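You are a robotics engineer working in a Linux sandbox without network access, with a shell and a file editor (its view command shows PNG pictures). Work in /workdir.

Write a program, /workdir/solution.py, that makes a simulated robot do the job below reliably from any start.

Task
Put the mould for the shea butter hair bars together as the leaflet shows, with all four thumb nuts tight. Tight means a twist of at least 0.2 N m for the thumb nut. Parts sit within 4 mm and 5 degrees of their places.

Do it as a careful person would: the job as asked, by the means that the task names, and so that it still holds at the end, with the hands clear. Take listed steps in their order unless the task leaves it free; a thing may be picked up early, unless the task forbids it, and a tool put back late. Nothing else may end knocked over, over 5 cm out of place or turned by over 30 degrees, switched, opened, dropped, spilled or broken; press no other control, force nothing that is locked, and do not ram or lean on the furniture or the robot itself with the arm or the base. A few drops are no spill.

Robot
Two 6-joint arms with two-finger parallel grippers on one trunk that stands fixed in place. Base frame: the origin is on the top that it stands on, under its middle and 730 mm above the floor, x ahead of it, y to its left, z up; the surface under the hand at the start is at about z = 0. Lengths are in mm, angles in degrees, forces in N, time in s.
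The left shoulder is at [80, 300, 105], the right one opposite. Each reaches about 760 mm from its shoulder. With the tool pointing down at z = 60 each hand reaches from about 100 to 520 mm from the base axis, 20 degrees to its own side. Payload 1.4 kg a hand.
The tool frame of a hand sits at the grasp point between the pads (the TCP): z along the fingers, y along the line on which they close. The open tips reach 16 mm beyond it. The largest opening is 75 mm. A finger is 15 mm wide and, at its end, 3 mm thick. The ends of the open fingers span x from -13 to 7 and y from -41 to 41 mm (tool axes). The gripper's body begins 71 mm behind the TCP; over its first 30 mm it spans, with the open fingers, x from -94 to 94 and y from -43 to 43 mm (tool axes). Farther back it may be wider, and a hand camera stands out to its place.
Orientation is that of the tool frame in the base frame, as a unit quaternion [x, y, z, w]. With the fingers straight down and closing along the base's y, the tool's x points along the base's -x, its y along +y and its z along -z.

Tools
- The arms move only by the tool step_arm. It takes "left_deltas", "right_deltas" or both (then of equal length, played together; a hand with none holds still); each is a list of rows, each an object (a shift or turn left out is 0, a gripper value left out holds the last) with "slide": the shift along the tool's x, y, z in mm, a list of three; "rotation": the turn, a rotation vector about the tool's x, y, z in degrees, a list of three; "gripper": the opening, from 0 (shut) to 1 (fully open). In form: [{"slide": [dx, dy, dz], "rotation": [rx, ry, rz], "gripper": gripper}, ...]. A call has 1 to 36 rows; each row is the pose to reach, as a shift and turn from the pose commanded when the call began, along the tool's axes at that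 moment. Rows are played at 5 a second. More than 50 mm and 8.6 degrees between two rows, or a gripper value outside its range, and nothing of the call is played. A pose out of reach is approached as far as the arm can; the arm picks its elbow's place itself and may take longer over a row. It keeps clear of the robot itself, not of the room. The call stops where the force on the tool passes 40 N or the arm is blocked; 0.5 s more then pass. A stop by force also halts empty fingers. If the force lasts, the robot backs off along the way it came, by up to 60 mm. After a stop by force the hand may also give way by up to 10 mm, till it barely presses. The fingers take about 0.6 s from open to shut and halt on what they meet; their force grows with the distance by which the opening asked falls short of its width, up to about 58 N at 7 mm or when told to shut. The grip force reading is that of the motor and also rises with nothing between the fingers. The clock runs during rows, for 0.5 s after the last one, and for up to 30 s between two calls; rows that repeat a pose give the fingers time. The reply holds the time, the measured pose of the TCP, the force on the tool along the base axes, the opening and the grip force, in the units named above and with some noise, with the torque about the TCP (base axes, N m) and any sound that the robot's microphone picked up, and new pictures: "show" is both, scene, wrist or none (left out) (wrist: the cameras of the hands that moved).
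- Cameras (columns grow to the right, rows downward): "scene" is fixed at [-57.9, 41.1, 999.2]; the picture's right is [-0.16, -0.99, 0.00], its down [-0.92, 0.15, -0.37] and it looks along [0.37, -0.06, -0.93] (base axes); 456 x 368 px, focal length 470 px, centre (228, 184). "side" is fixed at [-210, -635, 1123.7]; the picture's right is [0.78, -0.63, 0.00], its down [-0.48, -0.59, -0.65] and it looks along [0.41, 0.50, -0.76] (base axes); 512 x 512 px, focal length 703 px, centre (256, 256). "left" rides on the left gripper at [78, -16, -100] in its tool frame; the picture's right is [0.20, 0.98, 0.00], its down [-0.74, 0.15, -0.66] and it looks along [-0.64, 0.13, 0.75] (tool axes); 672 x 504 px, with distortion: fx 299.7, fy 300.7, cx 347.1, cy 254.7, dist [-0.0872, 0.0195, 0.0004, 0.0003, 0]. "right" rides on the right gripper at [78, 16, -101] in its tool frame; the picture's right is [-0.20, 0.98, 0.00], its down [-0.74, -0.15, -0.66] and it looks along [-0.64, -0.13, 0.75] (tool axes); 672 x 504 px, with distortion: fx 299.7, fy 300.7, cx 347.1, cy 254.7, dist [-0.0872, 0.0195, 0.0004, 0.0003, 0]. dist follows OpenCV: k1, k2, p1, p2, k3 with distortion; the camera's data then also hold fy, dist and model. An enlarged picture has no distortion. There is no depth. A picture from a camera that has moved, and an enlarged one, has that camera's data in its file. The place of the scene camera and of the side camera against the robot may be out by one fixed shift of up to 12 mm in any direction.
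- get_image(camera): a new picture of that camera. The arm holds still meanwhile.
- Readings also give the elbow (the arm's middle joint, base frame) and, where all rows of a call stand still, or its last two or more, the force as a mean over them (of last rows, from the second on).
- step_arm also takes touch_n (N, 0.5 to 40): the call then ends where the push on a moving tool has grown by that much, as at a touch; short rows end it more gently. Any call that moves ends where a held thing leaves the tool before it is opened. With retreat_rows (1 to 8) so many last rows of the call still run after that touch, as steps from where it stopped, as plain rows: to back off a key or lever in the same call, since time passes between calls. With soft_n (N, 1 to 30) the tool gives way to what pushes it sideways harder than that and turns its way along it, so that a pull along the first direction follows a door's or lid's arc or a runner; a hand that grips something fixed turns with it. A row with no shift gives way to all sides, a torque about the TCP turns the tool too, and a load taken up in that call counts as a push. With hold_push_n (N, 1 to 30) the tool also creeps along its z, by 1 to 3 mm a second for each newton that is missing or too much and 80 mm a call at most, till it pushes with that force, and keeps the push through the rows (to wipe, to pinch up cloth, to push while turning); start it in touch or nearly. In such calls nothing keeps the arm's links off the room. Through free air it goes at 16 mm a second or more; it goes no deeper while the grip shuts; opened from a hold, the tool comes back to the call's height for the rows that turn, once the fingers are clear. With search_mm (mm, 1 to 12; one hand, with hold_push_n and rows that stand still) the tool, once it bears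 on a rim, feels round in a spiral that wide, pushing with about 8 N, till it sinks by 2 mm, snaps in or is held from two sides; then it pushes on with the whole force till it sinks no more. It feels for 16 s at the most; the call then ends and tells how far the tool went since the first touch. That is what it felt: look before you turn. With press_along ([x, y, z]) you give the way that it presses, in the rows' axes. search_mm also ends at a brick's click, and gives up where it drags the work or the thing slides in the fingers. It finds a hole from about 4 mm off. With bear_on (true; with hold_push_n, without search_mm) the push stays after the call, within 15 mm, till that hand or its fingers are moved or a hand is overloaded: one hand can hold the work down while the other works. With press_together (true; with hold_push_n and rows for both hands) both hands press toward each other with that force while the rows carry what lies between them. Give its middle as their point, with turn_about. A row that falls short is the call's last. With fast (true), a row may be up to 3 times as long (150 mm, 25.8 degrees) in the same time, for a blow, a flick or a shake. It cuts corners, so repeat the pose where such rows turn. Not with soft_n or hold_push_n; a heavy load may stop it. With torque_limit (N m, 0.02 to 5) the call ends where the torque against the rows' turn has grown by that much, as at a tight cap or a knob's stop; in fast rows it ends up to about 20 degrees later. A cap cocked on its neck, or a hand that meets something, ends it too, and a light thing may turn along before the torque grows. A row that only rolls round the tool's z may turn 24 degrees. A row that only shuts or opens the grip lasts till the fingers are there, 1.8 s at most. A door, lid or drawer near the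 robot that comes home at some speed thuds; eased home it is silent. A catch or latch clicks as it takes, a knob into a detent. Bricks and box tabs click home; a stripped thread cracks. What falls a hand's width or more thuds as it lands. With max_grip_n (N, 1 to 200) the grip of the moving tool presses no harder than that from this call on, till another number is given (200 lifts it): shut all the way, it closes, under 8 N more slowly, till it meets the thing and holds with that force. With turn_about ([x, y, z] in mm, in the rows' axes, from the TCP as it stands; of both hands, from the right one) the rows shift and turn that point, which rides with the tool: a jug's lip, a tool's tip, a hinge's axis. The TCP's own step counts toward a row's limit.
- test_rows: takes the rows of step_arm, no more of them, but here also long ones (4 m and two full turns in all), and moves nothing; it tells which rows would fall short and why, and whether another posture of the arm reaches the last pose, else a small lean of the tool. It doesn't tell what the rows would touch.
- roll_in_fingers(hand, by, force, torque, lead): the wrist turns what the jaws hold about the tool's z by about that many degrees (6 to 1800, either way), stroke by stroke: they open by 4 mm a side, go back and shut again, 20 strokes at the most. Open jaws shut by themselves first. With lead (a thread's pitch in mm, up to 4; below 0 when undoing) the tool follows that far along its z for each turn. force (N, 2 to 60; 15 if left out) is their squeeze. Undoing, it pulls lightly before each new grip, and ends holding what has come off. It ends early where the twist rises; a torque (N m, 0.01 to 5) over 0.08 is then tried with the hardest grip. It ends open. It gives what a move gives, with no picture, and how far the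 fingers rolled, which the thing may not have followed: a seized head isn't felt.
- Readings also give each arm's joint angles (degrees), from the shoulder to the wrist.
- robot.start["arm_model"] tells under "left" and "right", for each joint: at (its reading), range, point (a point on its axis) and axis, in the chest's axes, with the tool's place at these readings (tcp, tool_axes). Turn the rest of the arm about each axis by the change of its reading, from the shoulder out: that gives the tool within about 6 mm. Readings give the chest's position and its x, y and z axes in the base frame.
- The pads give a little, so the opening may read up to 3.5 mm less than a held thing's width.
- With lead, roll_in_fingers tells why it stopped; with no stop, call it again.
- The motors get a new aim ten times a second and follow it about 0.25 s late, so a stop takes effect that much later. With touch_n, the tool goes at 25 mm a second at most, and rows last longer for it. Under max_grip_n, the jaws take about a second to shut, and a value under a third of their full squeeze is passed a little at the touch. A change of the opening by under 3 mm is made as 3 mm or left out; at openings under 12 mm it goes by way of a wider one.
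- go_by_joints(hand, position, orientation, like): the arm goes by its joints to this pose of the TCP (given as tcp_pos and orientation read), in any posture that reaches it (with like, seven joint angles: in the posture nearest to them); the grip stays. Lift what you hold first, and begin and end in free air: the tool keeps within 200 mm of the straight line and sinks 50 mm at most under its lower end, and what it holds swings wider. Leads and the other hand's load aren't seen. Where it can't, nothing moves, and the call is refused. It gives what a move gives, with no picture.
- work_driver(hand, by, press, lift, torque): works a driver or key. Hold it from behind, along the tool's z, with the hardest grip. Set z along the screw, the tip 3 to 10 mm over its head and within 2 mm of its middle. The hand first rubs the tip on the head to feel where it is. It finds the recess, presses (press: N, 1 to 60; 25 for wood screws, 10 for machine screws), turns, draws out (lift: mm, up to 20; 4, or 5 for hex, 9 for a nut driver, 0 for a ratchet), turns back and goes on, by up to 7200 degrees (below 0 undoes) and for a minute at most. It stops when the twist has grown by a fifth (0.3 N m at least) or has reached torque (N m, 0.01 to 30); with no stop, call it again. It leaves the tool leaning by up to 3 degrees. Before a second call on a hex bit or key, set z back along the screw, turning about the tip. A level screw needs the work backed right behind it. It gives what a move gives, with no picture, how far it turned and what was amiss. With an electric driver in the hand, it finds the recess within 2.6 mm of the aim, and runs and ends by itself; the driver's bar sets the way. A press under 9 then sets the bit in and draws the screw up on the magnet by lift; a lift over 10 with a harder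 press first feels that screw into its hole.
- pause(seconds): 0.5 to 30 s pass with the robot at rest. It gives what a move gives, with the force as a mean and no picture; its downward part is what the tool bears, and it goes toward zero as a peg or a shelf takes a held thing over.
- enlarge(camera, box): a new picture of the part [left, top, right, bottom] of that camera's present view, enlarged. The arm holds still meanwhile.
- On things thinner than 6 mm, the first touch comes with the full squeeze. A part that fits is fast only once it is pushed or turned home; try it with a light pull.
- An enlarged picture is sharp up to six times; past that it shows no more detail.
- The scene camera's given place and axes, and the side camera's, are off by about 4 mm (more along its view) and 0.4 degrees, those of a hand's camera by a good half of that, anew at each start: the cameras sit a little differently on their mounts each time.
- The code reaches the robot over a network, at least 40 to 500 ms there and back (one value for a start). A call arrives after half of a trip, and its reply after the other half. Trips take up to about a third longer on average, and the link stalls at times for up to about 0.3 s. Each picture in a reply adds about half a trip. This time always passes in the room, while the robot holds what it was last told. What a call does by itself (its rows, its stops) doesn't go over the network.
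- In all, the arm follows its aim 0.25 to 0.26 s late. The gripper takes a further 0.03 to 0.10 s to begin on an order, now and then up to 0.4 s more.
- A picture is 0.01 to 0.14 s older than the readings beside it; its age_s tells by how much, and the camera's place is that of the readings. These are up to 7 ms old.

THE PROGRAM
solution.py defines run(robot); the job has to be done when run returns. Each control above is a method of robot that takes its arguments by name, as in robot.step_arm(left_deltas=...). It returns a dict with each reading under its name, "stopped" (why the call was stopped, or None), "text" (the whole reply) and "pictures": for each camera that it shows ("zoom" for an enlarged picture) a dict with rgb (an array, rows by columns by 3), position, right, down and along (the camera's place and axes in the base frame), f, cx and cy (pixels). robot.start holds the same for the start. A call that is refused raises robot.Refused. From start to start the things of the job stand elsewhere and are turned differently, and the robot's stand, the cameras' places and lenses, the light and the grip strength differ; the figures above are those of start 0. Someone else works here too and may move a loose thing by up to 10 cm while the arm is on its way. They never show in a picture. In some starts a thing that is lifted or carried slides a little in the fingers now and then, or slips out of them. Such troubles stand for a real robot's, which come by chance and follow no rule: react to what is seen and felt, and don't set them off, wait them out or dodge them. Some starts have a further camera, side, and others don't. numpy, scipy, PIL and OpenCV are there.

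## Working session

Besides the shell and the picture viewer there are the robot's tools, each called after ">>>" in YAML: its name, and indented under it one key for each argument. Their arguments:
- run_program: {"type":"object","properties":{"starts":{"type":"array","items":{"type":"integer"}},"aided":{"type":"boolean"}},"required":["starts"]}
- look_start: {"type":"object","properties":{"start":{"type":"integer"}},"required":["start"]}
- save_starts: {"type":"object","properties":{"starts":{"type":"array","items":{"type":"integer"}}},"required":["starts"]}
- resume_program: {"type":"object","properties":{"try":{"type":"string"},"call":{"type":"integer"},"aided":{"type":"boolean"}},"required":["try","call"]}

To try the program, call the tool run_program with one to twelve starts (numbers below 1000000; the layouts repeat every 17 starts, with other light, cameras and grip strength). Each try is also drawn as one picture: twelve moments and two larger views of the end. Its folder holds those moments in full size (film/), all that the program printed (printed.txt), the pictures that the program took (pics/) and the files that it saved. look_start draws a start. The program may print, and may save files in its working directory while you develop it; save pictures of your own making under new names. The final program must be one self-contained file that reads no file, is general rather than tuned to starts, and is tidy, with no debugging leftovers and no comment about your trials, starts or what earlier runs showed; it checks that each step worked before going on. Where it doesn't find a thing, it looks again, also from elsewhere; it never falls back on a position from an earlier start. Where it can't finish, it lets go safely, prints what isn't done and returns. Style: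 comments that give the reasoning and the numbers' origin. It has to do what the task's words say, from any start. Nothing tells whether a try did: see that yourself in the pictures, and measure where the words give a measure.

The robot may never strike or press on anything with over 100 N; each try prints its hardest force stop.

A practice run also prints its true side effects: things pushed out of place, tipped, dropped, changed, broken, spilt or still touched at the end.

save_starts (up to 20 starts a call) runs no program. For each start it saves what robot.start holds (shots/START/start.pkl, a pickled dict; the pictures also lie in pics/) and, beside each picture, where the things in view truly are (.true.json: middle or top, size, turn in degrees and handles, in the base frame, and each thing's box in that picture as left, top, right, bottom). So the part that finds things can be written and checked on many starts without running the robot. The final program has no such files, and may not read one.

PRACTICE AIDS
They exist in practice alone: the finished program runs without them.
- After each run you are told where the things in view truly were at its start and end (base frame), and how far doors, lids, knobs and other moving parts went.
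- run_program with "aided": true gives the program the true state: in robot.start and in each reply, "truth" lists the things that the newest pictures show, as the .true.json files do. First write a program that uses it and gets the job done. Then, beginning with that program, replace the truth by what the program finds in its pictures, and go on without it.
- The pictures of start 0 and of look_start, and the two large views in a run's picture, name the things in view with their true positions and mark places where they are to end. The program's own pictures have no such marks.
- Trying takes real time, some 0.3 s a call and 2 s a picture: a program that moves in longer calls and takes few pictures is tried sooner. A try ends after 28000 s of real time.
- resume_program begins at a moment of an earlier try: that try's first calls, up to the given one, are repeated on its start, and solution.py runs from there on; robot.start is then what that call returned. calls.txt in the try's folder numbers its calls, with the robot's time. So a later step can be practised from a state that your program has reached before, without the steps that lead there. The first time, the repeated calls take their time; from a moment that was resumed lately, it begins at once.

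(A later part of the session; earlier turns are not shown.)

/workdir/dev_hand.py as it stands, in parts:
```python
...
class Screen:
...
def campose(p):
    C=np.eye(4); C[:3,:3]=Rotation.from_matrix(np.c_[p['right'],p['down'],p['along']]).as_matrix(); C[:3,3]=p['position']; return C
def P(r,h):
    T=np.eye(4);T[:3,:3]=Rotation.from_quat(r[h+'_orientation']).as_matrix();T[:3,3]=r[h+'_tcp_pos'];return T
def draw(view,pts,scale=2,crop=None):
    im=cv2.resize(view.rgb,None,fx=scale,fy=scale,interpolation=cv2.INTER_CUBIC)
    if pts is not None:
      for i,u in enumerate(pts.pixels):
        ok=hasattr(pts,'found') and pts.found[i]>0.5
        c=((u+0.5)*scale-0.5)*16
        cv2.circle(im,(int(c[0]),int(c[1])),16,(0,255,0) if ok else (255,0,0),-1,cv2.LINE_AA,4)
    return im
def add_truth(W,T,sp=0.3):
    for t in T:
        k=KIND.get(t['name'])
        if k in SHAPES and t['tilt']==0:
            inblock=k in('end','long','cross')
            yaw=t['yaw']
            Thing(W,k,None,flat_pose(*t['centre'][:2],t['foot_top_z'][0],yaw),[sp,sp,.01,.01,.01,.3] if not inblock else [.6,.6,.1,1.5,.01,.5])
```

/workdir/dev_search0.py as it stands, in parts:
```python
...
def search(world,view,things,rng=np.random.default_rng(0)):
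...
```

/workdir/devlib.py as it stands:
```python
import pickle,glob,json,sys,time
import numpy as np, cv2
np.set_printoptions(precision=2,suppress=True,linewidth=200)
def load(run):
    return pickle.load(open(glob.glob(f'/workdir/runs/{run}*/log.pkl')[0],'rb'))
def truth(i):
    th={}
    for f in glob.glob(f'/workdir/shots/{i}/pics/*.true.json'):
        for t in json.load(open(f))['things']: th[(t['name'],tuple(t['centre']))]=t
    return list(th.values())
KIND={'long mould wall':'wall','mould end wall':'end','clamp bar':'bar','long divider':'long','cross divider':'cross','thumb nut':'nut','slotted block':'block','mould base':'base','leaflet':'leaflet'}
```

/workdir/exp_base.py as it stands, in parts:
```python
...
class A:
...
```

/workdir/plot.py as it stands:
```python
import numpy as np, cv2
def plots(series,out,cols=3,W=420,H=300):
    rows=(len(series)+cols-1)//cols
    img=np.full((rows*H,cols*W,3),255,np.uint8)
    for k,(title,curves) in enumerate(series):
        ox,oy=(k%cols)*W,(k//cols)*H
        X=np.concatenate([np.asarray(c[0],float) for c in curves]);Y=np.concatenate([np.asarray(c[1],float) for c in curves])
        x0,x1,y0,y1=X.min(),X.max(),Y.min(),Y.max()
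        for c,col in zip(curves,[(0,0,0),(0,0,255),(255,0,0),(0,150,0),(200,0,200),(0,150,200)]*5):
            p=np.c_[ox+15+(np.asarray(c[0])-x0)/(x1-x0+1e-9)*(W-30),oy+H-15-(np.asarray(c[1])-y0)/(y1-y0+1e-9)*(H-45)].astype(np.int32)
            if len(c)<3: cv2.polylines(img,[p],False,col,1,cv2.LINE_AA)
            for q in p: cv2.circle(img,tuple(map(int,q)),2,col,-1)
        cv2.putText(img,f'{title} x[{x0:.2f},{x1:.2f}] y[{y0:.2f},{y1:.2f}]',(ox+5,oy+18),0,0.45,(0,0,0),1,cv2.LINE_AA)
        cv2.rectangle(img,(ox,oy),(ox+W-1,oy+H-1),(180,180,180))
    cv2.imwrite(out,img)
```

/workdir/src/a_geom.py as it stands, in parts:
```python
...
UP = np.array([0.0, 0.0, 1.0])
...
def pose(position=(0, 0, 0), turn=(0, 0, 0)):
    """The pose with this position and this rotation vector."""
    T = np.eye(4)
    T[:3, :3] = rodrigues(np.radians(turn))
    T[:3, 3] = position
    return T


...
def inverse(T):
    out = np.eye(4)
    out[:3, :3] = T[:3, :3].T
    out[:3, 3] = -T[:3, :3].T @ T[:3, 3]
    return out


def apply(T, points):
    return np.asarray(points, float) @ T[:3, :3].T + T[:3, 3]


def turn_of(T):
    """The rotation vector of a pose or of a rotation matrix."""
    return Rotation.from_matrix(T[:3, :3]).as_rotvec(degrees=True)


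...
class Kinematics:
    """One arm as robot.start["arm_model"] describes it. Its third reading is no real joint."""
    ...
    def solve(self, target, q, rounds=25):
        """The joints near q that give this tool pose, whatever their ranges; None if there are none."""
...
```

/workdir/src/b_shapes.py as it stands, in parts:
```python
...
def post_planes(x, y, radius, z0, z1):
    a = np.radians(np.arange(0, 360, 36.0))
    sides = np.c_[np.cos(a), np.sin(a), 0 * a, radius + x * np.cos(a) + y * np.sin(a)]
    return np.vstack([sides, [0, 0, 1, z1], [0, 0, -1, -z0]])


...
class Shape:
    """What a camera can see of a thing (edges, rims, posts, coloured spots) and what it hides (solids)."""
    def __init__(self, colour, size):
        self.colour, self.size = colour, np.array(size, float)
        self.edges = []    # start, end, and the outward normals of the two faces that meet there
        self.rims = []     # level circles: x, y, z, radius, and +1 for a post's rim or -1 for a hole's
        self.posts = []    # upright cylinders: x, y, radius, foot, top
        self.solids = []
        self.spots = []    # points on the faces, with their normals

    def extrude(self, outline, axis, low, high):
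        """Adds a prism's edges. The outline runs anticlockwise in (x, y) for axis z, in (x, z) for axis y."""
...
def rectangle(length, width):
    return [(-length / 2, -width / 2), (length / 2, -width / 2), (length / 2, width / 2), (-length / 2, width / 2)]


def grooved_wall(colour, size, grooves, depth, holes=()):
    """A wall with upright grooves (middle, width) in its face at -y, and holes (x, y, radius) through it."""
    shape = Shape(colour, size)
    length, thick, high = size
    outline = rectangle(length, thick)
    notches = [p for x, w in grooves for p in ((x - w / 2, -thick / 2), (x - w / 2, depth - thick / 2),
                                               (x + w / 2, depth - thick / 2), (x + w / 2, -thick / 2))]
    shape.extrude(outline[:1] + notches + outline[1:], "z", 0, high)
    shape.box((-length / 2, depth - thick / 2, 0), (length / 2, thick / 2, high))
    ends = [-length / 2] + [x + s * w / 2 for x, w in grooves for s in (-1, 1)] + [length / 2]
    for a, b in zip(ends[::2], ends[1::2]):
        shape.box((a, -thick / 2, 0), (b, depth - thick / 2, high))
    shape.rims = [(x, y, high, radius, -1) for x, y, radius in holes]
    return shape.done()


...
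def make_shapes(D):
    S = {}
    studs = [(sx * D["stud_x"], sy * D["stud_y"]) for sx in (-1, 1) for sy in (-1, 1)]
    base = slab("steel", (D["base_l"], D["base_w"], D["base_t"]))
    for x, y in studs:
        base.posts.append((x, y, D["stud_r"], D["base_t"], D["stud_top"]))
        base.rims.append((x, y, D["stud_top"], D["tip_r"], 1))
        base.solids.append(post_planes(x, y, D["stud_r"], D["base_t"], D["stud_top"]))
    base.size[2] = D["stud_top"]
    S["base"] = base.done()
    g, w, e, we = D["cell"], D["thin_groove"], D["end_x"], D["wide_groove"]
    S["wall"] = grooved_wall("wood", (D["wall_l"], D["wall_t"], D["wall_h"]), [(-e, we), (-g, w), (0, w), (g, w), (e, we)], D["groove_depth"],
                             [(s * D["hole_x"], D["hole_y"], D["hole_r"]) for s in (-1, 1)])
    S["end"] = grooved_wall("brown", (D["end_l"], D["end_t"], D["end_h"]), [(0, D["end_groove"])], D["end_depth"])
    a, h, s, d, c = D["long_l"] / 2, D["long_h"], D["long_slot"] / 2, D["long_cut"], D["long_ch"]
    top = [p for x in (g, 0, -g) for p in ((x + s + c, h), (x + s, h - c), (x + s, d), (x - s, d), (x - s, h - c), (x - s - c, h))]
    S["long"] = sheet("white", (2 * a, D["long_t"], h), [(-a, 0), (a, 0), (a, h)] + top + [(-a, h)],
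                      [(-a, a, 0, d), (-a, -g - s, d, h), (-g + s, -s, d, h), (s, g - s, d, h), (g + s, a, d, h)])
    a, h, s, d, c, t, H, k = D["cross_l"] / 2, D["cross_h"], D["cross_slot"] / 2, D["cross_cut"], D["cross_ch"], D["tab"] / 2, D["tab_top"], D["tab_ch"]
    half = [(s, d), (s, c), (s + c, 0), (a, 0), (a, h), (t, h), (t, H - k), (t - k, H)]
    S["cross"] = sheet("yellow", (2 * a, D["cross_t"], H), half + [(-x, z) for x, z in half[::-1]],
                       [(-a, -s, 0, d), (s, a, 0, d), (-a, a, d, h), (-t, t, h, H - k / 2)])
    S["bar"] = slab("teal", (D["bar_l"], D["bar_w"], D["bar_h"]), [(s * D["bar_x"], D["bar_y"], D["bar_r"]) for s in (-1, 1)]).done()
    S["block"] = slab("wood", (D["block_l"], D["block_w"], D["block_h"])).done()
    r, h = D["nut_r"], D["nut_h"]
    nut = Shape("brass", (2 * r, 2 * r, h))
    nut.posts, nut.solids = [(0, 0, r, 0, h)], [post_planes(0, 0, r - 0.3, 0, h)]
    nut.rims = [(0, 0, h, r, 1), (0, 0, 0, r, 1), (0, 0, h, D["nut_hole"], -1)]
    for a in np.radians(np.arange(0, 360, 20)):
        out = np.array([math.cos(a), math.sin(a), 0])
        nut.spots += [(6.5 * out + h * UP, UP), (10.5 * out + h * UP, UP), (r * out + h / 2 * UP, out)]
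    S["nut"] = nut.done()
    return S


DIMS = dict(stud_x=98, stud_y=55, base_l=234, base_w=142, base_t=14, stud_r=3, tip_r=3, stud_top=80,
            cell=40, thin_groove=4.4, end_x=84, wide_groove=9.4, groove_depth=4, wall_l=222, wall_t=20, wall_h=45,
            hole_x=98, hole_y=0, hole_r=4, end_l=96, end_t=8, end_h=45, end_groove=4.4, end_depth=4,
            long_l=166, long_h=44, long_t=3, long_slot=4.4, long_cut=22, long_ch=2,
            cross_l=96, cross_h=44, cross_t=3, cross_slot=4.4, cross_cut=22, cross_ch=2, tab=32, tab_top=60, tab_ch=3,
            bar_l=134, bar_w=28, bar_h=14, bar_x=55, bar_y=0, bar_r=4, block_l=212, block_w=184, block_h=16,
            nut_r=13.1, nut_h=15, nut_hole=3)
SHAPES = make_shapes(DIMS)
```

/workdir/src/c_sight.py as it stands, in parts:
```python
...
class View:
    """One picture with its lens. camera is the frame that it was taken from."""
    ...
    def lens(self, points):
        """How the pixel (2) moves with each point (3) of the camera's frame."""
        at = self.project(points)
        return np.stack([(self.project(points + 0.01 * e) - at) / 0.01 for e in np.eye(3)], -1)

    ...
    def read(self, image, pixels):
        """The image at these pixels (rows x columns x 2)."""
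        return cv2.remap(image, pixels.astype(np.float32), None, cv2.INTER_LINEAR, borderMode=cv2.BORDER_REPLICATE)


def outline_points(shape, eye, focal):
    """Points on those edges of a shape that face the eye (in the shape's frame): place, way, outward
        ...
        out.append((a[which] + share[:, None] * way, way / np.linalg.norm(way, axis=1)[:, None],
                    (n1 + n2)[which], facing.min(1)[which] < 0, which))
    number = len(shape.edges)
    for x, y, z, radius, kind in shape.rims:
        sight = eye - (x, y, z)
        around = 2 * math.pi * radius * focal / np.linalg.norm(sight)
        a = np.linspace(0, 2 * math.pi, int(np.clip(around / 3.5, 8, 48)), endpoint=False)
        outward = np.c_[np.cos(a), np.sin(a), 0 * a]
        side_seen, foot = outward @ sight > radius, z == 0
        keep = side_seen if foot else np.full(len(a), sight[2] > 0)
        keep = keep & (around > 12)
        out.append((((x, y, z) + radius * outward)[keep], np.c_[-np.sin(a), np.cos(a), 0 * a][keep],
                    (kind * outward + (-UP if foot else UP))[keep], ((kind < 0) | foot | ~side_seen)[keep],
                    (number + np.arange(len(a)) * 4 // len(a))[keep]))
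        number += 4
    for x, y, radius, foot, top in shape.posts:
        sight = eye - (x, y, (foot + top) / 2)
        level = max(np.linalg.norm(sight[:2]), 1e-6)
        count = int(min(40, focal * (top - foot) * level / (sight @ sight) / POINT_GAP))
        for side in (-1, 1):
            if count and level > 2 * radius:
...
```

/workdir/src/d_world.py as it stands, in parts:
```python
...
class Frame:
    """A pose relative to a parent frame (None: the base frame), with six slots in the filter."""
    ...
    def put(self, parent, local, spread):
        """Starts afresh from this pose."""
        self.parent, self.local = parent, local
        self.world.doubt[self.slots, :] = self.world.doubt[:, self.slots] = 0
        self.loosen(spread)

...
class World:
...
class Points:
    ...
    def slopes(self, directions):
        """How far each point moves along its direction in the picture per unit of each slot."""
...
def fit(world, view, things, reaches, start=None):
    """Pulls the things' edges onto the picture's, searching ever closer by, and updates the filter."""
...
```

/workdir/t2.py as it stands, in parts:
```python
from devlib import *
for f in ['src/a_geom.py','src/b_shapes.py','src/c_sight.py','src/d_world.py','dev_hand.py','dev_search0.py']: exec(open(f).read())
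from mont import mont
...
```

View /workdir/v/a.png

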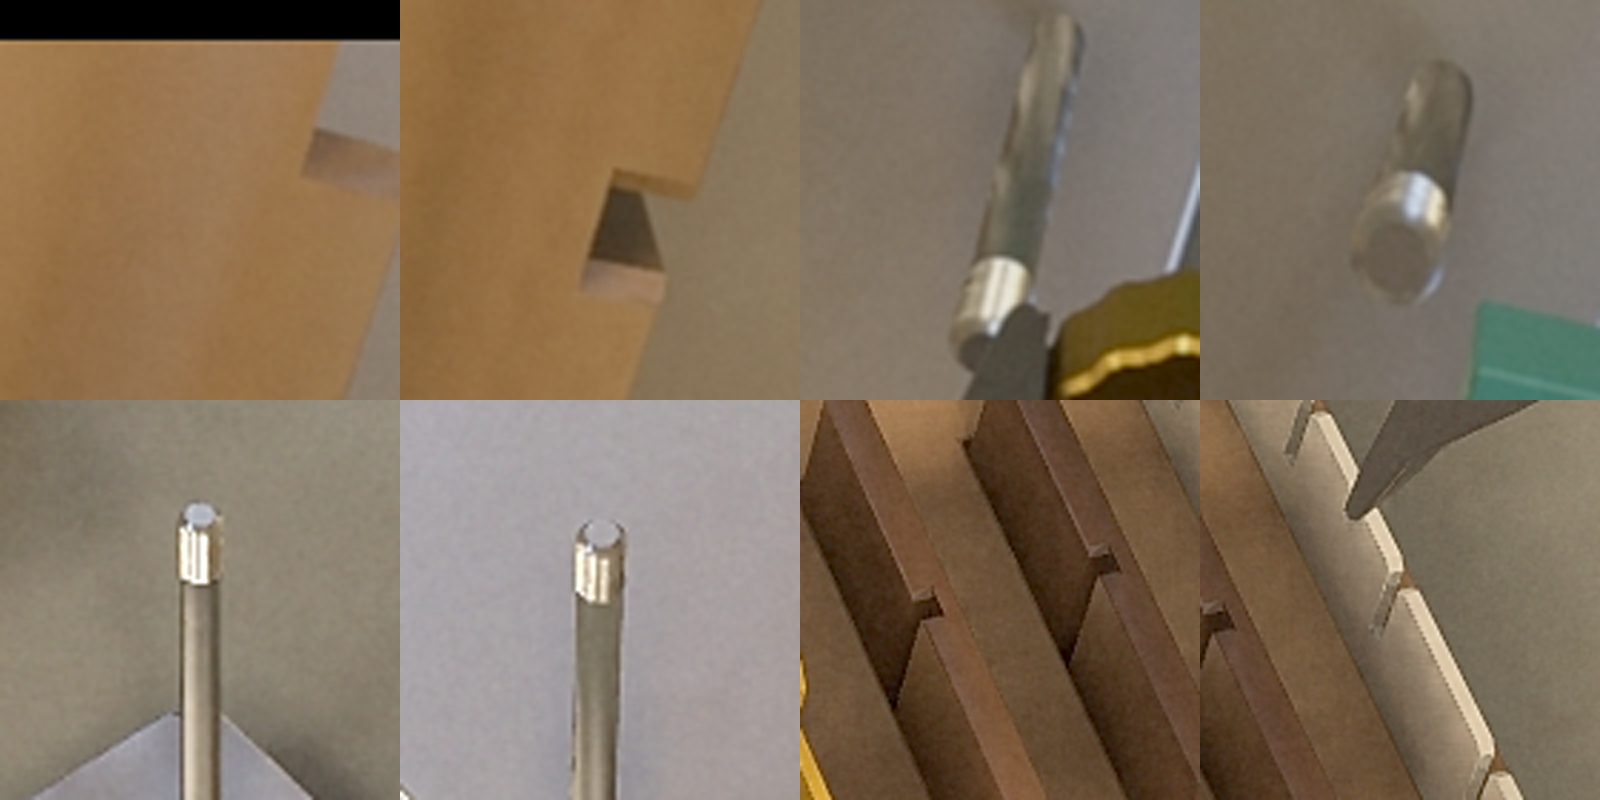

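View /workdir/v/b.png

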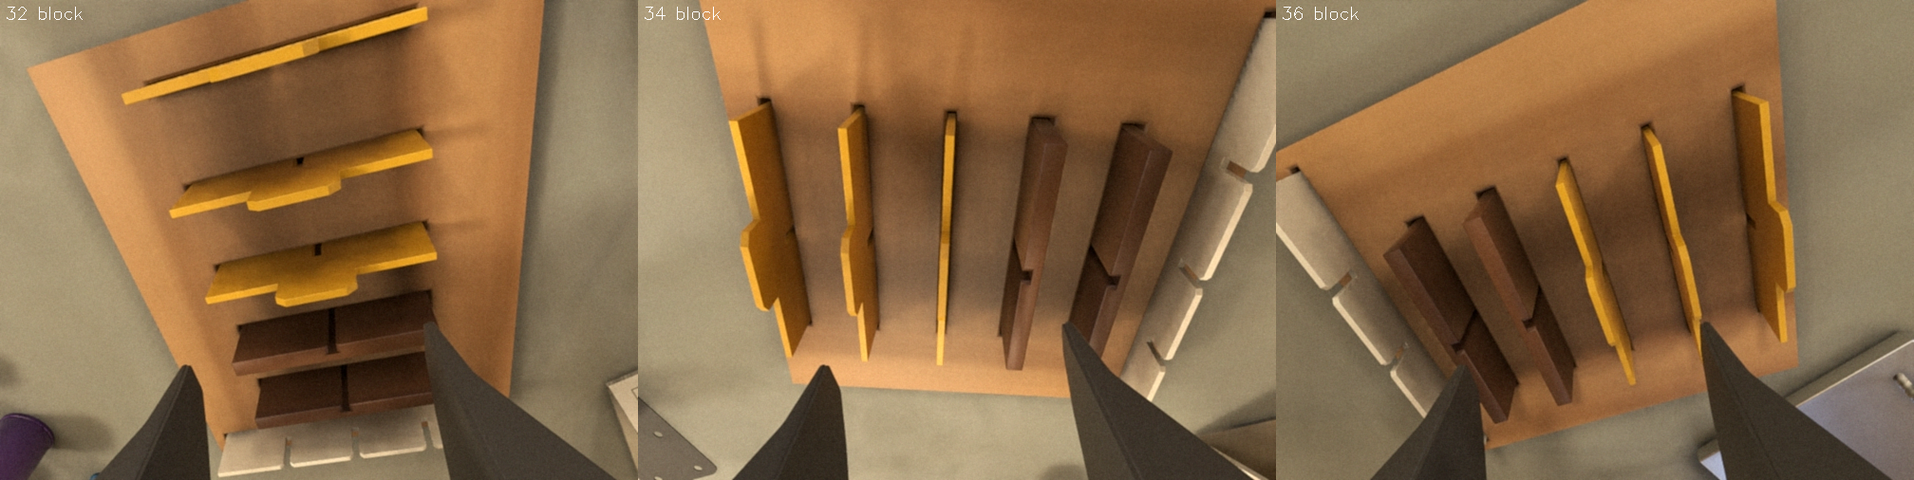

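```bash
cd /workdir && python3 - <<'E'
s=open('src/b_shapes.py').read()
s=s.replace('''def grooved_wall(colour, size, grooves, depth, holes=()):
    """A wall with upright grooves (middle, width) in its face at -y, and holes (x, y, radius) through it."""
    shape = Shape(colour, size)
    length, thick, high = size
    outline = rectangle(length, thick)
    notches = [p for x, w in grooves for p in ((x - w / 2, -thick / 2), (x - w / 2, depth - thick / 2),
                                               (x + w / 2, depth - thick / 2), (x + w / 2, -thick / 2))]
    shape.extrude(outline[:1] + notches + outline[1:], "z", 0, high)
''','''def grooved_wall(colour, size, grooves, depth, flare, holes=()):
    """A wall with upright grooves (middle, width) in its face at -y that flare at the top, and holes
    (x, y, radius) through it."""
    length, thick, high = size

    def outline(extra):
        corners = rectangle(length, thick)
        notches = [(x + side * (w / 2 + extra), y - thick / 2) for x, w in grooves
                   for side, y in ((-1, 0), (-1, depth), (1, depth), (1, 0))]
        return corners[:1] + notches + corners[1:]

    shape, top = Shape(colour, size), Shape(colour, size)
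    shape.extrude(outline(0), "z", 0, high)
    top.extrude(outline(flare), "z", 0, high)
    shape.edges = [wide if wide[3][2] > 0 else narrow for narrow, wide in zip(shape.edges, top.edges)]
''')
s=s.replace('D["groove_depth"],\n','D["groove_depth"], D["flare"],\n').replace('D["end_depth"])','D["end_depth"], D["end_flare"])')
s=s.replace('''    nut.posts, nut.solids = [(0, 0, r, 0, h)], [post_planes(0, 0, r - 0.3, 0, h)]
    nut.rims = [(0, 0, h, r, 1), (0, 0, 0, r, 1), (0, 0, h, D["nut_hole"], -1)]''','''    hub = D["hub"]
    nut.posts, nut.solids = [(0, 0, r, hub, h)], [post_planes(0, 0, r - 0.3, hub, h)]
    nut.rims = [(0, 0, h, r, 1), (0, 0, hub, r, 0), (0, 0, h, D["nut_hole"], -1)]''')
s=s.replace('(r * out + h / 2 * UP, out)','(r * out + (h + hub) / 2 * UP, out)')
s=s.replace("and +1 for a post's rim or -1 for a hole's","and 1 for a post's top, 0 for its foot, -1 for a hole")
s=s.replace('base.posts.append((x, y, D["stud_r"], D["base_t"], D["stud_top"]))','base.posts.append((x, y, D["stud_r"], D["base_t"], D["stud_top"] - 1))')
s=s.replace('''        base.rims.append((x, y, D["stud_top"], D["tip_r"], 1))''','''        base.rims += [(x, y, D["tip_z"], D["tip_r"], 1), (x, y, D["band_z"], D["stud_r"], 0), (x, y, D["base_t"], D["stud_r"], 0)]''')
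s=s.replace('nut_hole=3)','nut_hole=3, hub=5, flare=1.5, end_flare=1.5, tip_z=79.3, band_z=68)')
open('src/b_shapes.py','w').write(s)
s=open('src/c_sight.py').read()
s=s.replace('side_seen, foot = outward @ sight > radius, z == 0','side_seen, foot = outward @ sight > radius, kind == 0')
s=s.replace('(kind * outward + (-UP if foot else UP))[keep]','(outward - 0.2 * UP if foot else kind * outward + UP)[keep]')
open('src/c_sight.py','w').write(s)
E
cat > bundle.py <<'E'
from devlib import *
for f in ['src/a_geom.py','src/b_shapes.py','src/c_sight.py','src/d_world.py','dev_hand.py','dev_search0.py']: exec(open(f).read())
from mont import mont
from PIL import Image
T0=truth(0)+[dict(name='mould base',centre=[301,-20,40],yaw=-90,tilt=0,foot_top_z=[0,80])]
views=[]
for n in ['009','010','011','012','015','016','017','018','019']:
    p={k:np.array(v) if isinstance(v,list) else v for k,v in json.load(open(f'runs/002_start0/pics/{n}_zoom.json')).items()}
    p['rgb']=np.array(Image.open(f'runs/002_start0/pics/{n}_zoom.png').convert('RGB'))
    views.append((n,p,T0,None,int(n)>17))
for run,idx in(('005',[0,9,18,28,29,30,31,32,33,34,35,36]),('006',[0,1,2,13,14,15,17,18,24,25,26,28,29,37,38,39,41,42])):
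    i=-1;R={}
    for x in load(run):
        if 'pic' not in x: r=x['r']; continue
        i+=1
        if i in idx: views.append((run+':%d'%i,x['pic'],T0,(P(r,x['cam']),r[x['cam']+'_width']),True))
for i in range(17):
    st=pickle.load(open(f'shots/{i}/start.pkl','rb'))
    for h in('left','right'): views.append((f's{i}{h}',st['pictures'][h],truth(i),(P(st,h),75),True))
free=[k for k in DIMS if k not in 'base_l wall_l wall_h end_l long_l cross_l bar_l block_l stud_top cross_ch'.split()]
D=dict(DIMS); state={}
for it in range(3):
    SHAPES=make_shapes(D); PS=[make_shapes({**D,k:D[k]+1e-3}) for k in free]
    H=np.zeros((len(free),)*2); g=np.zeros(len(free)); ims=[]
    for n,p,T,hand,wrist in views:
        W=World(); add_truth(W,T,1.5 if n[:3]=='006' else .5)
        c=Frame(W,None,campose(p),[5,5,5,2.5,2.5,2.5] if wrist else [8,8,8,.4,.4,.4]); v=View(p,c)
        if hand: W.screens.append(Screen(c,inverse(hand[0])@campose(p),hand[1]))
        prior=W.doubt.copy()
        if n not in state: state[n]=search(W,v,W.things)
        if state[n] is None: continue
        pts=fit(W,v,W.things,[5,3,2.5,2.5],state[n])
        if pts is None or len(pts.owner)<60 or pts.found.mean()<0.55: continue
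        if it==2: ims.append((n,draw(v,pts,1)))
        J=pts.slopes(pts.across); K=np.zeros((len(J),len(free)))
        for ti,th in enumerate(W.things):
            m=pts.owner==ti
            if not m.any(): continue
            C=inverse(c.pose())@th.pose(); eye=inverse(C)[:3,3]; p0=outline_points(th.shape,eye,v.focal[0])[0]
            for j,S in enumerate(PS):
                p1=outline_points(S[th.kind],eye,v.focal[0])[0]
                if p1.shape==p0.shape: K[m,j]=np.einsum('ni,nij,jk,nk->n',pts.across[m],pts.lens[m],C[:3,:3],(p1-p0)[pts.index[m]])/1e-3
        w=pts.weight[:,None]; A=np.linalg.solve(np.eye(len(prior))+prior@(J.T@(w*J)),prior)
        H+=K.T@(w*K)-K.T@(w*J)@A@J.T@(w*K); g+=K.T@(pts.weight*pts.miss)
    C=np.linalg.inv(H+np.eye(len(free))/1.0); d=C@g
    for k,x in zip(free,d): D[k]+=x
print(', '.join('%s %.1f>%.2f(%.2f)'%(k,DIMS[k],D[k],s) for k,s in zip(free,np.sqrt(np.diag(C)))))
pickle.dump((D,ims),open('v/bundle.pkl','wb')); print([n for n,_ in ims])
E
time python3 bundle.py
```

```text
Traceback (most recent call last):
  File "/workdir/bundle.py", line 42, in <module>
    if p1.shape==p0.shape: K[m,j]=np.einsum('ni,nij,jk,nk->n',pts.across[m],pts.lens[m],C[:3,:3],(p1-p0)[pts.index[m]])/1e-3
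                                                                                                 ~~~~~~~^^^^^^^^^^^^^^
IndexError: index 92 is out of bounds for axis 0 with size 92

real	0m2.642s
user	0m2.923s
sys	0m0.316s
```

```bash
cd /workdir && python3 - <<'E'
s=open('bundle.py').read()
s=s.replace("eye=inverse(C)[:3,3];","eye=EYES[ti];")
s=s.replace("        pts=fit(W,v,W.things,[5,3,2.5,2.5],state[n])","""        orig=W.edge_points
        def spy(view,things):
            global EYES
            EYES=[apply(inverse(t.pose()),c.pose()[:3,3]) for t in things]; return orig(view,things)
        W.edge_points=spy
        pts=fit(W,v,W.things,[5,3,2.5,2.5],state[n])""")
open('bundle.py','w').write(s)
E
time python3 bundle.py
```

```text
stud_x 98.0>97.66(0.04), stud_y 55.0>55.33(0.03), base_w 142.0>141.59(0.07), base_t 14.0>12.88(0.08), stud_r 3.0>2.73(0.02), tip_r 3.0>2.74(0.04), cell 40.0>40.78(0.02), thin_groove 4.4>4.02(0.07), end_x 84.0>84.21(0.04), wide_groove 9.4>9.23(0.08), groove_depth 4.0>4.79(0.03), wall_t 20.0>19.80(0.03), hole_x 98.0>97.14(0.03), hole_y 0.0>-0.01(0.03), hole_r 4.0>3.51(0.02), end_t 8.0>7.95(0.03), end_h 45.0>44.10(0.15), end_groove 4.4>3.77(0.08), end_depth 4.0>4.30(0.06), long_h 44.0>43.87(0.16), long_t 3.0>3.14(0.03), long_slot 4.4>4.07(0.04), long_cut 22.0>20.51(0.19), long_ch 2.0>1.95(0.06), cross_h 44.0>43.55(0.16), cross_t 3.0>3.05(0.02), cross_slot 4.4>3.95(0.15), cross_cut 22.0>22.35(0.28), tab 32.0>32.04(0.08), tab_top 60.0>59.66(0.17), tab_ch 3.0>3.88(0.06), bar_w 28.0>27.77(0.05), bar_h 14.0>13.71(0.06), bar_x 55.0>55.13(0.04), bar_y 0.0>0.02(0.04), bar_r 4.0>3.58(0.02), block_w 184.0>184.30(0.11), block_h 16.0>15.43(0.11), nut_r 13.1>13.12(0.02), nut_h 15.0>15.81(0.13), nut_hole 3.0>2.95(0.02), hub 5.0>6.19(0.14), flare 1.5>1.15(0.04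), end_flare 1.5>1.30(0.08), tip_z 79.3>78.17(0.12), band_z 68.0>68.01(0.11)
['009', '010', '011', '012', '015', '016', '017', '018', '019', '005:0', '005:9', '005:18', '005:28', '005:29', '005:30', '005:31', '005:32', '005:33', '005:34', '005:35', '005:36', '006:0', '006:1', '006:2', '006:13', '006:14', '006:15', '006:17', '006:24', '006:25', '006:26', '006:28', '006:37', '006:38', '006:39', '006:41', '006:42', 's0left', 's0right', 's1left', 's3left', 's3right', 's4left', 's5left', 's5right', 's6left', 's6right', 's7left', 's7right', 's8left', 's8right', 's9left', 's10left', 's10right', 's11left', 's11right', 's12left', 's13left', 's14left', 's14right', 's15left', 's15right', 's16left']
real	0m52.088s
user	1m33.343s
sys	0m1.407s
```

```bash
cd /workdir && python3 - <<'E'
s=open('src/b_shapes.py').read()
i=s.index('DIMS = dict(')
s=s[:i]+'''DIMS = dict(stud_x=97.4, stud_y=55.3, base_l=233.8, base_w=141.6, base_t=13, stud_r=2.8, tip_r=2.75, stud_top=80,
            cell=40.85, thin_groove=4.0, end_x=84.3, wide_groove=9.2, groove_depth=4.8, wall_l=222, wall_t=19.85, wall_h=45,
            hole_x=97.25, hole_y=0, hole_r=3.55, end_l=96, end_t=8, end_h=45, end_groove=4.0, end_depth=4.4,
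            long_l=166, long_h=44, long_t=3.05, long_slot=4.0, long_cut=21, long_ch=2,
            cross_l=96, cross_h=44, cross_t=3.05, cross_slot=4.0, cross_cut=22.5, cross_ch=2, tab=32, tab_top=60, tab_ch=4,
            bar_l=134, bar_w=27.8, bar_h=14, bar_x=55.2, bar_y=0, bar_r=3.55, block_l=212, block_w=184.2, block_h=15.8,
            nut_r=13.1, nut_h=15.2, nut_hole=3, hub=5.5, flare=1.3, end_flare=1.3, tip_z=78.6, band_z=68)
SHAPES = make_shapes(DIMS)
'''
open('src/b_shapes.py','w').write(s)
E
cat exp2.py; cat > t4.py <<'E'
from devlib import *
for f in ['src/a_geom.py','src/b_shapes.py','src/c_sight.py','src/d_world.py','dev_hand.py','dev_search0.py']: exec(open(f).read())
T0=truth(0)+[dict(name='mould base',centre=[301,-20,40],yaw=-90,tilt=0,foot_top_z=[0,80])]
out=[]
W=World(); add_truth(W,T0,.3); c=Frame(W,None,np.eye(4),[1]*6)
for run,idx in(('005',range(37)),('006',[0,1,2,3,4,13,14,15,16,17,24,25,26,27,28,37,38,39,40,41])):
    i=-1
    for x in load(run):
        if 'pic' not in x: r=x['r']; mv=x; continue
        i+=1
        if i in idx and x['box'] is None:
            p=x['pic']; h=x['cam']
            if run=='006': W=World(); add_truth(W,[t for t in T0 if not(x['tag'].split()[1] in('gripped','hover') and t['centre'][:2] in {'wall':[[338,268]],'clamp':[[192,126]],'nut':[[244,305]],'cross':[[295,-271]]}[x['tag'].split()[0]])],.5); c=Frame(W,None,np.eye(4),[1]*6)
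            c.put(None,campose(p),[6,6,6,2.5,2.5,2.5]); v=View(p,c); M=inverse(P(r,h))@campose(p)
            W.screens=[Screen(c,M,r[h+'_width'])]
            pts=fit(W,v,W.things,[5,3,2,2],search(W,v,W.things))
            T=c.pose()@inverse(M); sd=np.sqrt(np.diag(W.doubt)[c.slots])
            print(run,i,x['tag'],h[0],len(pts.owner),'%.2f'%pts.found.mean(),T[:3,3]-P(r,h)[:3,3],turn_of(T@inverse(P(r,h))),sd[[0,2,3,5]],mv['qc']-mv['q'])
            out.append((run,i,h,mv['q'],mv['qc'],c.pose(),M,W.doubt[c.slots,c.slots].copy(),r[h+'_width']))
pickle.dump(out,open('v/cams.pkl','wb'))
E
python3 t4.py
```

```text
def run(robot):
    L,R=A(robot,'left'),A(robot,'right')
    L.goto(down(320,20,125,-60)); R.goto(down(330,-290,120,-24))
    l0,r0=L.qc.copy(),R.qc.copy()
    amp=np.array([0.6,1.3,-0.8,1,1,0.8])
    ss=list(np.arange(0.5,2.3,0.5))+list(np.arange(1.9,-2.05,-0.1))+list(np.arange(-1.9,2.05,0.1))
    for i,s in enumerate(ss):
        r=robot.step_arm(left_deltas=L.rows([l0+s*amp]),right_deltas=R.rows([r0+s*amp]))
        L.rec('cycle',r);R.rec('cycle',r)
        if i%3==0: pic(robot,'cycle','left')
    for yaw in (-90,0,60):
        L.line(down(310,0,130,yaw)); pic(robot,'plate','left')
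    L.line(down(320,200,130,0))
    for y in (-24,-100,60):
        R.line(down(330,-290,120,y)); pic(robot,'block','right'); pic(robot,'block','right',(150,0,550,300))
    save()
005 0 cycle l 306 0.78 [-5.27 -6.32 -2.55] [-1.92 -0.56  2.99] [0.49 0.18 0.07 0.06] [-0.15 -0.07  0.5  -0.73  1.16  0.64]
005 1 cycle l 301 0.77 [-3.61 -4.93 -2.83] [-2.01 -0.64  3.23] [0.41 0.18 0.06 0.05] [ 0.44  1.21 -0.68  0.58  1.32  0.93]
005 2 cycle l 302 0.77 [-3.69 -4.72 -2.83] [-2.01 -0.64  3.23] [0.38 0.17 0.06 0.05] [ 0.15  0.68 -0.42  0.23  0.72  0.46]
005 3 cycle l 301 0.78 [-3.85 -4.91 -3.  ] [-2.   -0.67  3.18] [0.36 0.16 0.06 0.05] [ 0.09  0.28 -0.13  0.04  0.61  0.34]
005 4 cycle l 301 0.76 [-4.42 -4.93 -2.98] [-1.93 -0.64  3.06] [0.35 0.16 0.05 0.05] [ 0.03 -0.14  0.12 -0.24  0.31  0.  ]
005 5 cycle l 301 0.77 [-4.76 -5.15 -2.91] [-1.84 -0.71  3.02] [0.35 0.16 0.05 0.04] [-0.15 -0.44  0.29 -0.43  0.1  -0.13]
005 6 cycle l 298 0.77 [-5.09 -5.44 -2.94] [-1.78 -0.74  2.94] [0.33 0.16 0.05 0.04] [-0.26 -0.72  0.4  -0.6  -0.22 -0.4 ]
005 7 cycle l 304 0.78 [-4.99 -5.61 -3.02] [-1.91 -0.73  2.93] [0.33 0.16 0.05 0.04] [-0.5  -1.09  0.26 -0.76 -0.48 -0.59]
005 8 cycle l 300 0.78 [-4.97 -5.34 -3.  ] [-1.75 -0.74  2.89] [0.32 0.16 0.05 0.04] [-0.55 -1.34  0.53 -0.87 -0.73 -0.82]
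005 9 cycle l 300 0.78 [-4.85 -5.33 -3.08] [-1.63 -0.79  2.91] [0.32 0.16 0.05 0.04] [-0.68 -1.34  0.52 -0.92 -0.88 -0.77]
005 10 cycle l 298 0.77 [-4.99 -5.29 -2.75] [-1.56 -0.8   2.91] [0.32 0.16 0.05 0.04] [-0.71 -1.6   0.76 -1.08 -1.   -0.98]
005 11 cycle l 295 0.77 [-4.87 -5.16 -3.12] [-1.49 -0.69  2.85] [0.32 0.16 0.05 0.04] [-0.6  -1.58  0.7  -1.07 -0.92 -0.7 ]
005 12 cycle l 294 0.78 [-4.87 -4.9  -3.06] [-1.48 -0.68  2.89] [0.31 0.16 0.05 0.04] [-0.63 -1.48  0.65 -0.94 -0.98 -1.02]
005 13 cycle l 296 0.78 [-4.95 -4.83 -2.59] [-1.47 -0.69  2.89] [0.31 0.16 0.05 0.04] [-0.56 -1.69  0.75 -0.97 -0.87 -0.79]
005 14 cycle l 295 0.78 [-5.09 -5.06 -2.61] [-1.42 -0.65  2.82] [0.31 0.16 0.05 0.04] [-0.6  -1.72  0.78 -0.93 -0.91 -0.64]
005 15 cycle l 298 0.78 [-4.91 -4.7  -2.83] [-1.51 -0.6   2.81] [0.31 0.16 0.05 0.04] [-0.5  -1.54  0.63 -0.81 -0.81 -0.53]
005 16 cycle l 300 0.79 [-4.76 -4.73 -2.58] [-1.55 -0.66  2.83] [0.31 0.16 0.05 0.04] [-0.35 -1.2   0.41 -0.61 -0.6  -0.45]
005 17 cycle l 299 0.79 [-4.46 -4.47 -2.56] [-1.63 -0.62  2.86] [0.3  0.16 0.05 0.04] [-0.17 -0.81  0.17 -0.31 -0.3  -0.21]
005 18 cycle l 297 0.79 [-3.91 -4.24 -2.71] [-1.75 -0.7   2.99] [0.3  0.16 0.05 0.04] [-0.12 -0.41 -0.06 -0.03 -0.    0.15]
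005 19 cycle l 293 0.80 [-3.64 -4.05 -2.61] [-1.76 -0.64  3.07] [0.3  0.16 0.05 0.04] [ 0.02 -0.02 -0.32  0.27  0.18  0.35]
005 20 cycle l 295 0.79 [-3.45 -3.88 -2.83] [-1.81 -0.53  3.1 ] [0.3  0.16 0.05 0.04] [ 0.08  0.32 -0.51  0.47  0.5   0.47]
005 21 cycle l 297 0.79 [-3.08 -4.26 -2.68] [-1.93 -0.68  3.11] [0.3  0.15 0.05 0.04] [ 0.21  0.71 -0.73  0.73  0.69  0.3 ]
005 22 cycle l 301 0.79 [-3.08 -4.44 -2.52] [-1.96 -0.68  3.1 ] [0.3  0.16 0.05 0.04] [ 0.14  0.95 -0.9   1.    1.01  0.55]
005 23 cycle l 299 0.78 [-3.43 -4.52 -2.46] [-1.95 -0.68  3.14] [0.3  0.16 0.05 0.04] [ 0.21  1.27 -1.06  1.22  0.97  0.43]
005 24 cycle l 296 0.78 [-3.14 -4.35 -2.54] [-1.97 -0.59  3.1 ] [0.31 0.16 0.05 0.04] [ 0.3   1.01 -1.11  1.12  0.96  0.47]
005 25 cycle l 302 0.78 [-3.24 -4.37 -2.2 ] [-1.96 -0.59  3.11] [0.3  0.15 0.05 0.04] [ 0.15  0.67 -0.94  0.97  0.95  0.6 ]
005 26 cycle l 299 0.78 [-3.08 -4.29 -2.26] [-2.06 -0.61  3.11] [0.3  0.16 0.05 0.04] [ 0.26  0.88 -1.    0.95  0.85  0.42]
005 27 cycle l 300 0.77 [-3.22 -4.64 -2.77] [-2.06 -0.7   3.08] [0.29 0.15 0.05 0.04] [ 0.36  1.16 -1.3   1.23  0.72  0.69]
005 28 plate l 306 0.78 [-4.99 -2.96 -3.21] [-1.75 -0.49  3.22] [0.39 0.16 0.05 0.05] [ 0.31  0.41 -2.29  1.92 -0.47 -1.15]
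005 29 plate l 436 0.76 [-1.04 -5.15 -2.06] [-1.13 -0.91  2.83] [0.28 0.11 0.06 0.03] [-0.29 -1.05 -1.3   1.13 -0.4   1.31]
005 30 plate l 382 0.80 [ 1.29 -1.03 -1.3 ] [-0.74 -0.55  2.93] [0.34 0.18 0.06 0.04] [-0.18 -1.   -0.58 -0.1  -0.39  1.5 ]
005 31 block r 437 0.78 [1.09 2.58 0.22] [-0.35 -0.09 -0.16] [0.44 0.21 0.11 0.07] [-0.5  -1.23  0.37 -0.35 -0.81 -0.74]
005 33 block r 395 0.77 [2.8  0.06 0.66] [-0.24  0.06  0.1 ] [0.46 0.21 0.1  0.08] [-0.49 -1.09  0.96 -0.97 -0.7   1.23]
005 35 block r 498 0.73 [-2.63 -1.32  0.78] [ 0.03 -0.13 -0.51] [0.24 0.15 0.08 0.03] [ 0.4  -1.28  0.83 -0.76 -0.69 -1.19]
006 0 wall above l 552 0.75 [-4.45 -1.77 -0.11] [-1.56 -1.09  3.51] [0.42 0.23 0.1  0.05] [ 0.43 -1.39  0.88 -1.27  1.12 -1.04]
006 1 wall near l 548 0.73 [-4.9  -1.77  0.23] [-1.8  -1.35  3.37] [0.36 0.2  0.08 0.05] [ 0.23  0.09  0.41 -0.89  0.96 -0.77]
006 2 wall at l 483 0.73 [-5.15 -1.5   0.73] [-1.91 -1.4   3.36] [0.38 0.21 0.08 0.06] [ 0.23  1.05  0.5  -0.93  1.   -0.69]
006 3 wall gripped l 319 0.74 [-5.03 -1.5   0.5 ] [-1.79 -1.38  3.34] [0.45 0.25 0.11 0.06] [ 0.25  1.09  0.46 -0.66  1.01 -0.52]
006 4 wall hover l 237 0.76 [-4.62 -3.7  -3.34] [-1.77 -0.19  3.08] [0.71 0.32 0.1  0.1 ] [ 3.03  4.73 -6.93  4.53 -1.06  4.52]
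006 13 clamp above l 368 0.64 [-7.77 -4.09 -2.  ] [-1.84 -0.17  3.2 ] [0.63 0.27 0.08 0.07] [ 4.    2.28 -1.97  0.51  0.67  4.35]
006 14 clamp near l 256 0.66 [-6.95 -2.21 -2.82] [-2.37  0.66  3.16] [0.66 0.31 0.18 0.09] [ 3.69  3.39 -1.57 -1.58  0.66  3.71]
006 15 clamp at l 230 0.71 [-7.26 -1.68 -1.94] [-1.91  0.35  3.28] [0.6  0.32 0.17 0.09] [ 3.51  4.23 -0.61 -3.88  0.51  3.54]
006 16 clamp gripped l 147 0.65 [-9.56 -2.18 -3.29] [-2.23 -0.35  3.99] [1.03 0.42 0.23 0.09] [ 3.52  3.89 -1.7  -2.22  0.47  3.55]
006 17 clamp hover l 370 0.56 [-1.41 -4.1  -0.79] [-1.44 -1.3   2.72] [0.43 0.28 0.1  0.06] [ 2.49  2.46 -3.09 -0.42  0.3   3.99]
006 24 nut above l 390 0.58 [ 2.12 -2.2  -1.03] [-0.84 -2.62  2.84] [0.55 0.34 0.12 0.08] [ 3.76  0.56 -1.92  0.9   1.34  3.3 ]
006 25 nut near l 301 0.62 [ 1.4  -2.58 -0.39] [-0.43 -2.85  1.29] [0.56 0.35 0.2  0.09] [ 3.72  0.68  0.14 -1.04  1.36  2.69]
006 26 nut at l 232 0.66 [ 1.83 -2.84 -0.48] [-0.27 -2.91  1.12] [0.54 0.35 0.23 0.14] [ 3.77  0.43  0.03 -0.67  1.36  2.63]
006 27 nut gripped l 174 0.56 [-1.86 -4.4   2.14] [-2.63 -2.91 -2.61] [0.68 0.43 0.23 0.11] [ 3.78  0.35 -0.03 -0.67  1.47  2.64]
006 28 nut hover l 358 0.40 [-1.4   7.33  0.72] [-2.43 -0.61  2.01] [0.47 0.27 0.11 0.06] [ 3.19  2.67 -3.18 -0.2   2.14  2.05]
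006 37 cross above r 570 0.73 [-2.83  0.09  0.75] [ 0.28 -0.35 -0.26] [0.39 0.2  0.11 0.05] [ 0.43  0.39 -0.05 -0.41  0.58  0.44]
006 38 cross near r 585 0.74 [-3.42 -0.34  1.01] [ 0.27 -0.35 -0.3 ] [0.38 0.2  0.1  0.05] [ 0.32  0.68  0.91 -2.13  0.55  0.34]
006 39 cross at r 575 0.77 [-3.27  0.17  1.24] [ 0.27 -0.3  -0.33] [0.37 0.2  0.09 0.06] [ 0.4   0.74  0.68 -1.85  0.58  0.41]
006 40 cross gripped r 535 0.75 [-2.72 -0.08  1.11] [ 0.2  -0.29 -0.3 ] [0.4  0.2  0.1  0.06] [ 0.38  0.65  0.65 -1.36  0.22  0.4 ]
006 41 cross hover r 510 0.69 [ 0.79  2.24 -1.17] [-0.47 -0.77 -0.09] [0.42 0.2  0.06 0.05] [ 0.5   1.15 -1.79  1.04  0.25  0.96]
```

```bash
cd /workdir && cat > t5.py <<'E'
from devlib import *
from plot import plots
exec(open('src/a_geom.py').read())
st=pickle.load(open('shots/0/start.pkl','rb')); K=Kinematics(st['arm_model']['left'],np.array([0,0,105.]))
O=[o for o in pickle.load(open('v/cams.pkl','rb')) if o[0]=='005' and 0<o[1]<28]
M=O[0][6]
Q=np.array([o[3] for o in O]);QC=np.array([o[4] for o in O]);QT=np.array([K.solve(o[5]@inverse(M),o[3]) for o in O])
print(Q.mean(0),(QT-Q).mean(0))
plots([(f'J{j+1} read(k) true(r) vs cmd',[(QC[:,j]-QC[:,j].mean(),Q[:,j]-Q[:,j].mean()),(QC[:,j]-QC[:,j].mean(),QT[:,j]-QT[:,j].mean())]) for j in range(6)]+[(f'J{j+1} true-read vs cmd-read',[((QC-Q)[:,j],(QT-Q)[:,j])]) for j in range(6)],'v/a.png')
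E
python3 t5.py
```

```text
[-1.29  8.64 96.86 74.98 89.99 22.63] [ 50.03  25.79 -36.51   8.2   -0.68 -30.91]
```

View /workdir/v/a.png

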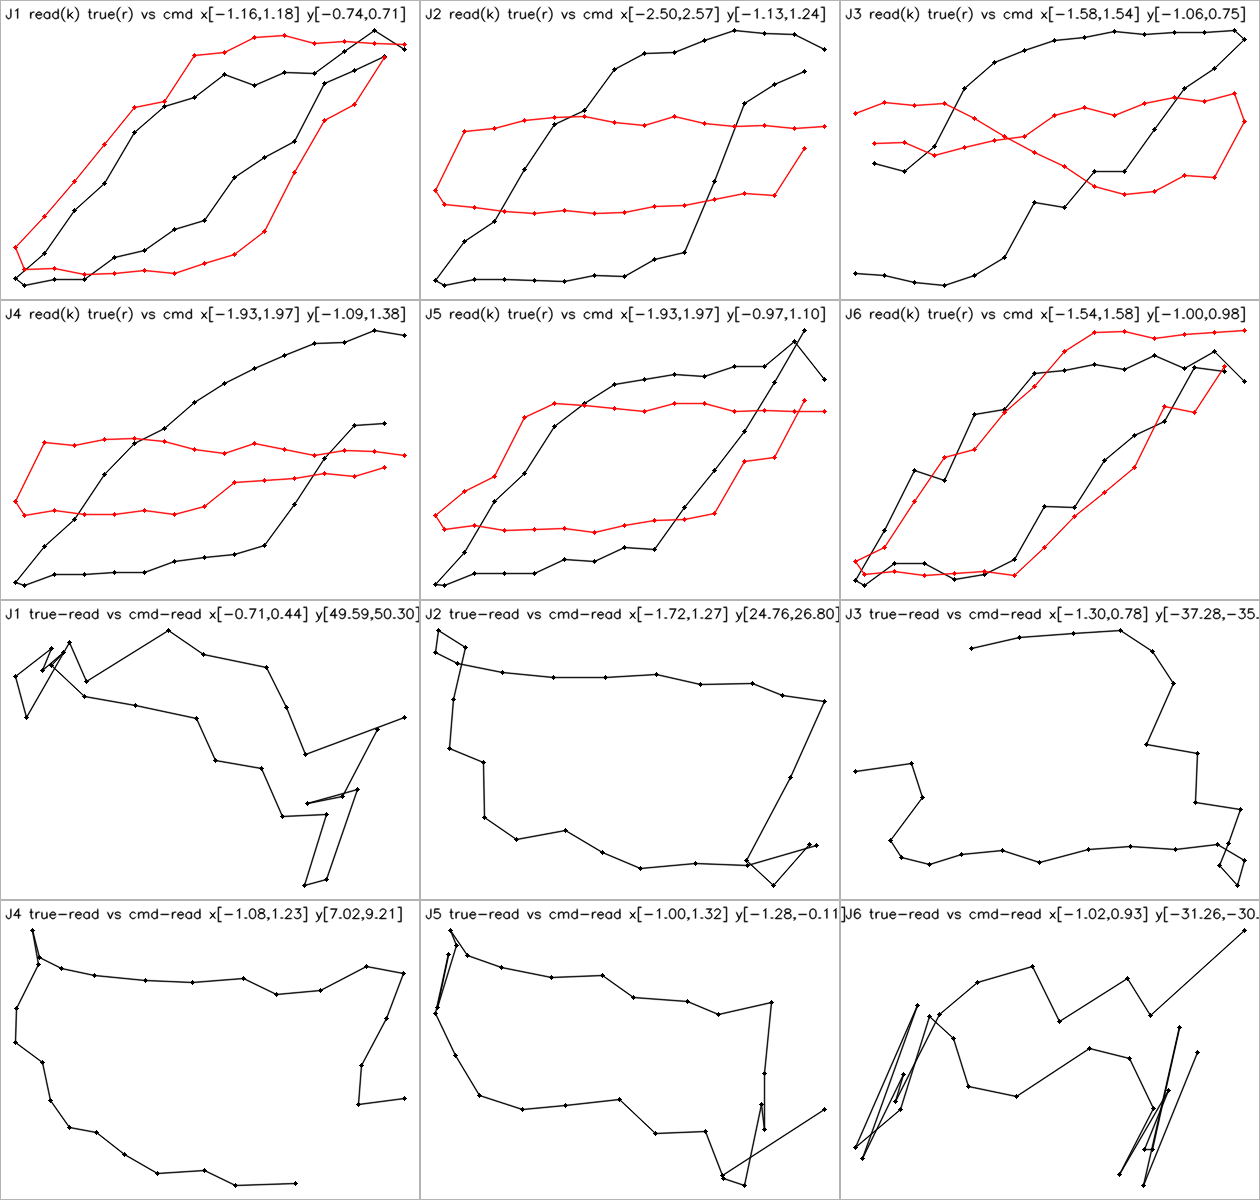

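```bash
cd /workdir && sed -i "s/r=x\['r'\]; mv=x; continue/r=x['r']; MV[x['h']]=x; continue/; s/p=x\['pic'\]; h=x\['cam'\]/p=x['pic']; h=x['cam']; mv=MV[h]/; s/^out=\[\]/out=[];MV={}/" t4.py && python3 t4.py >/dev/null && python3 t5.py
```

```text
[ 48.47  36.49  56.74  86.58  89.99 -11.59] [ 0.27 -2.06  3.61 -3.41 -0.68  3.31]
```

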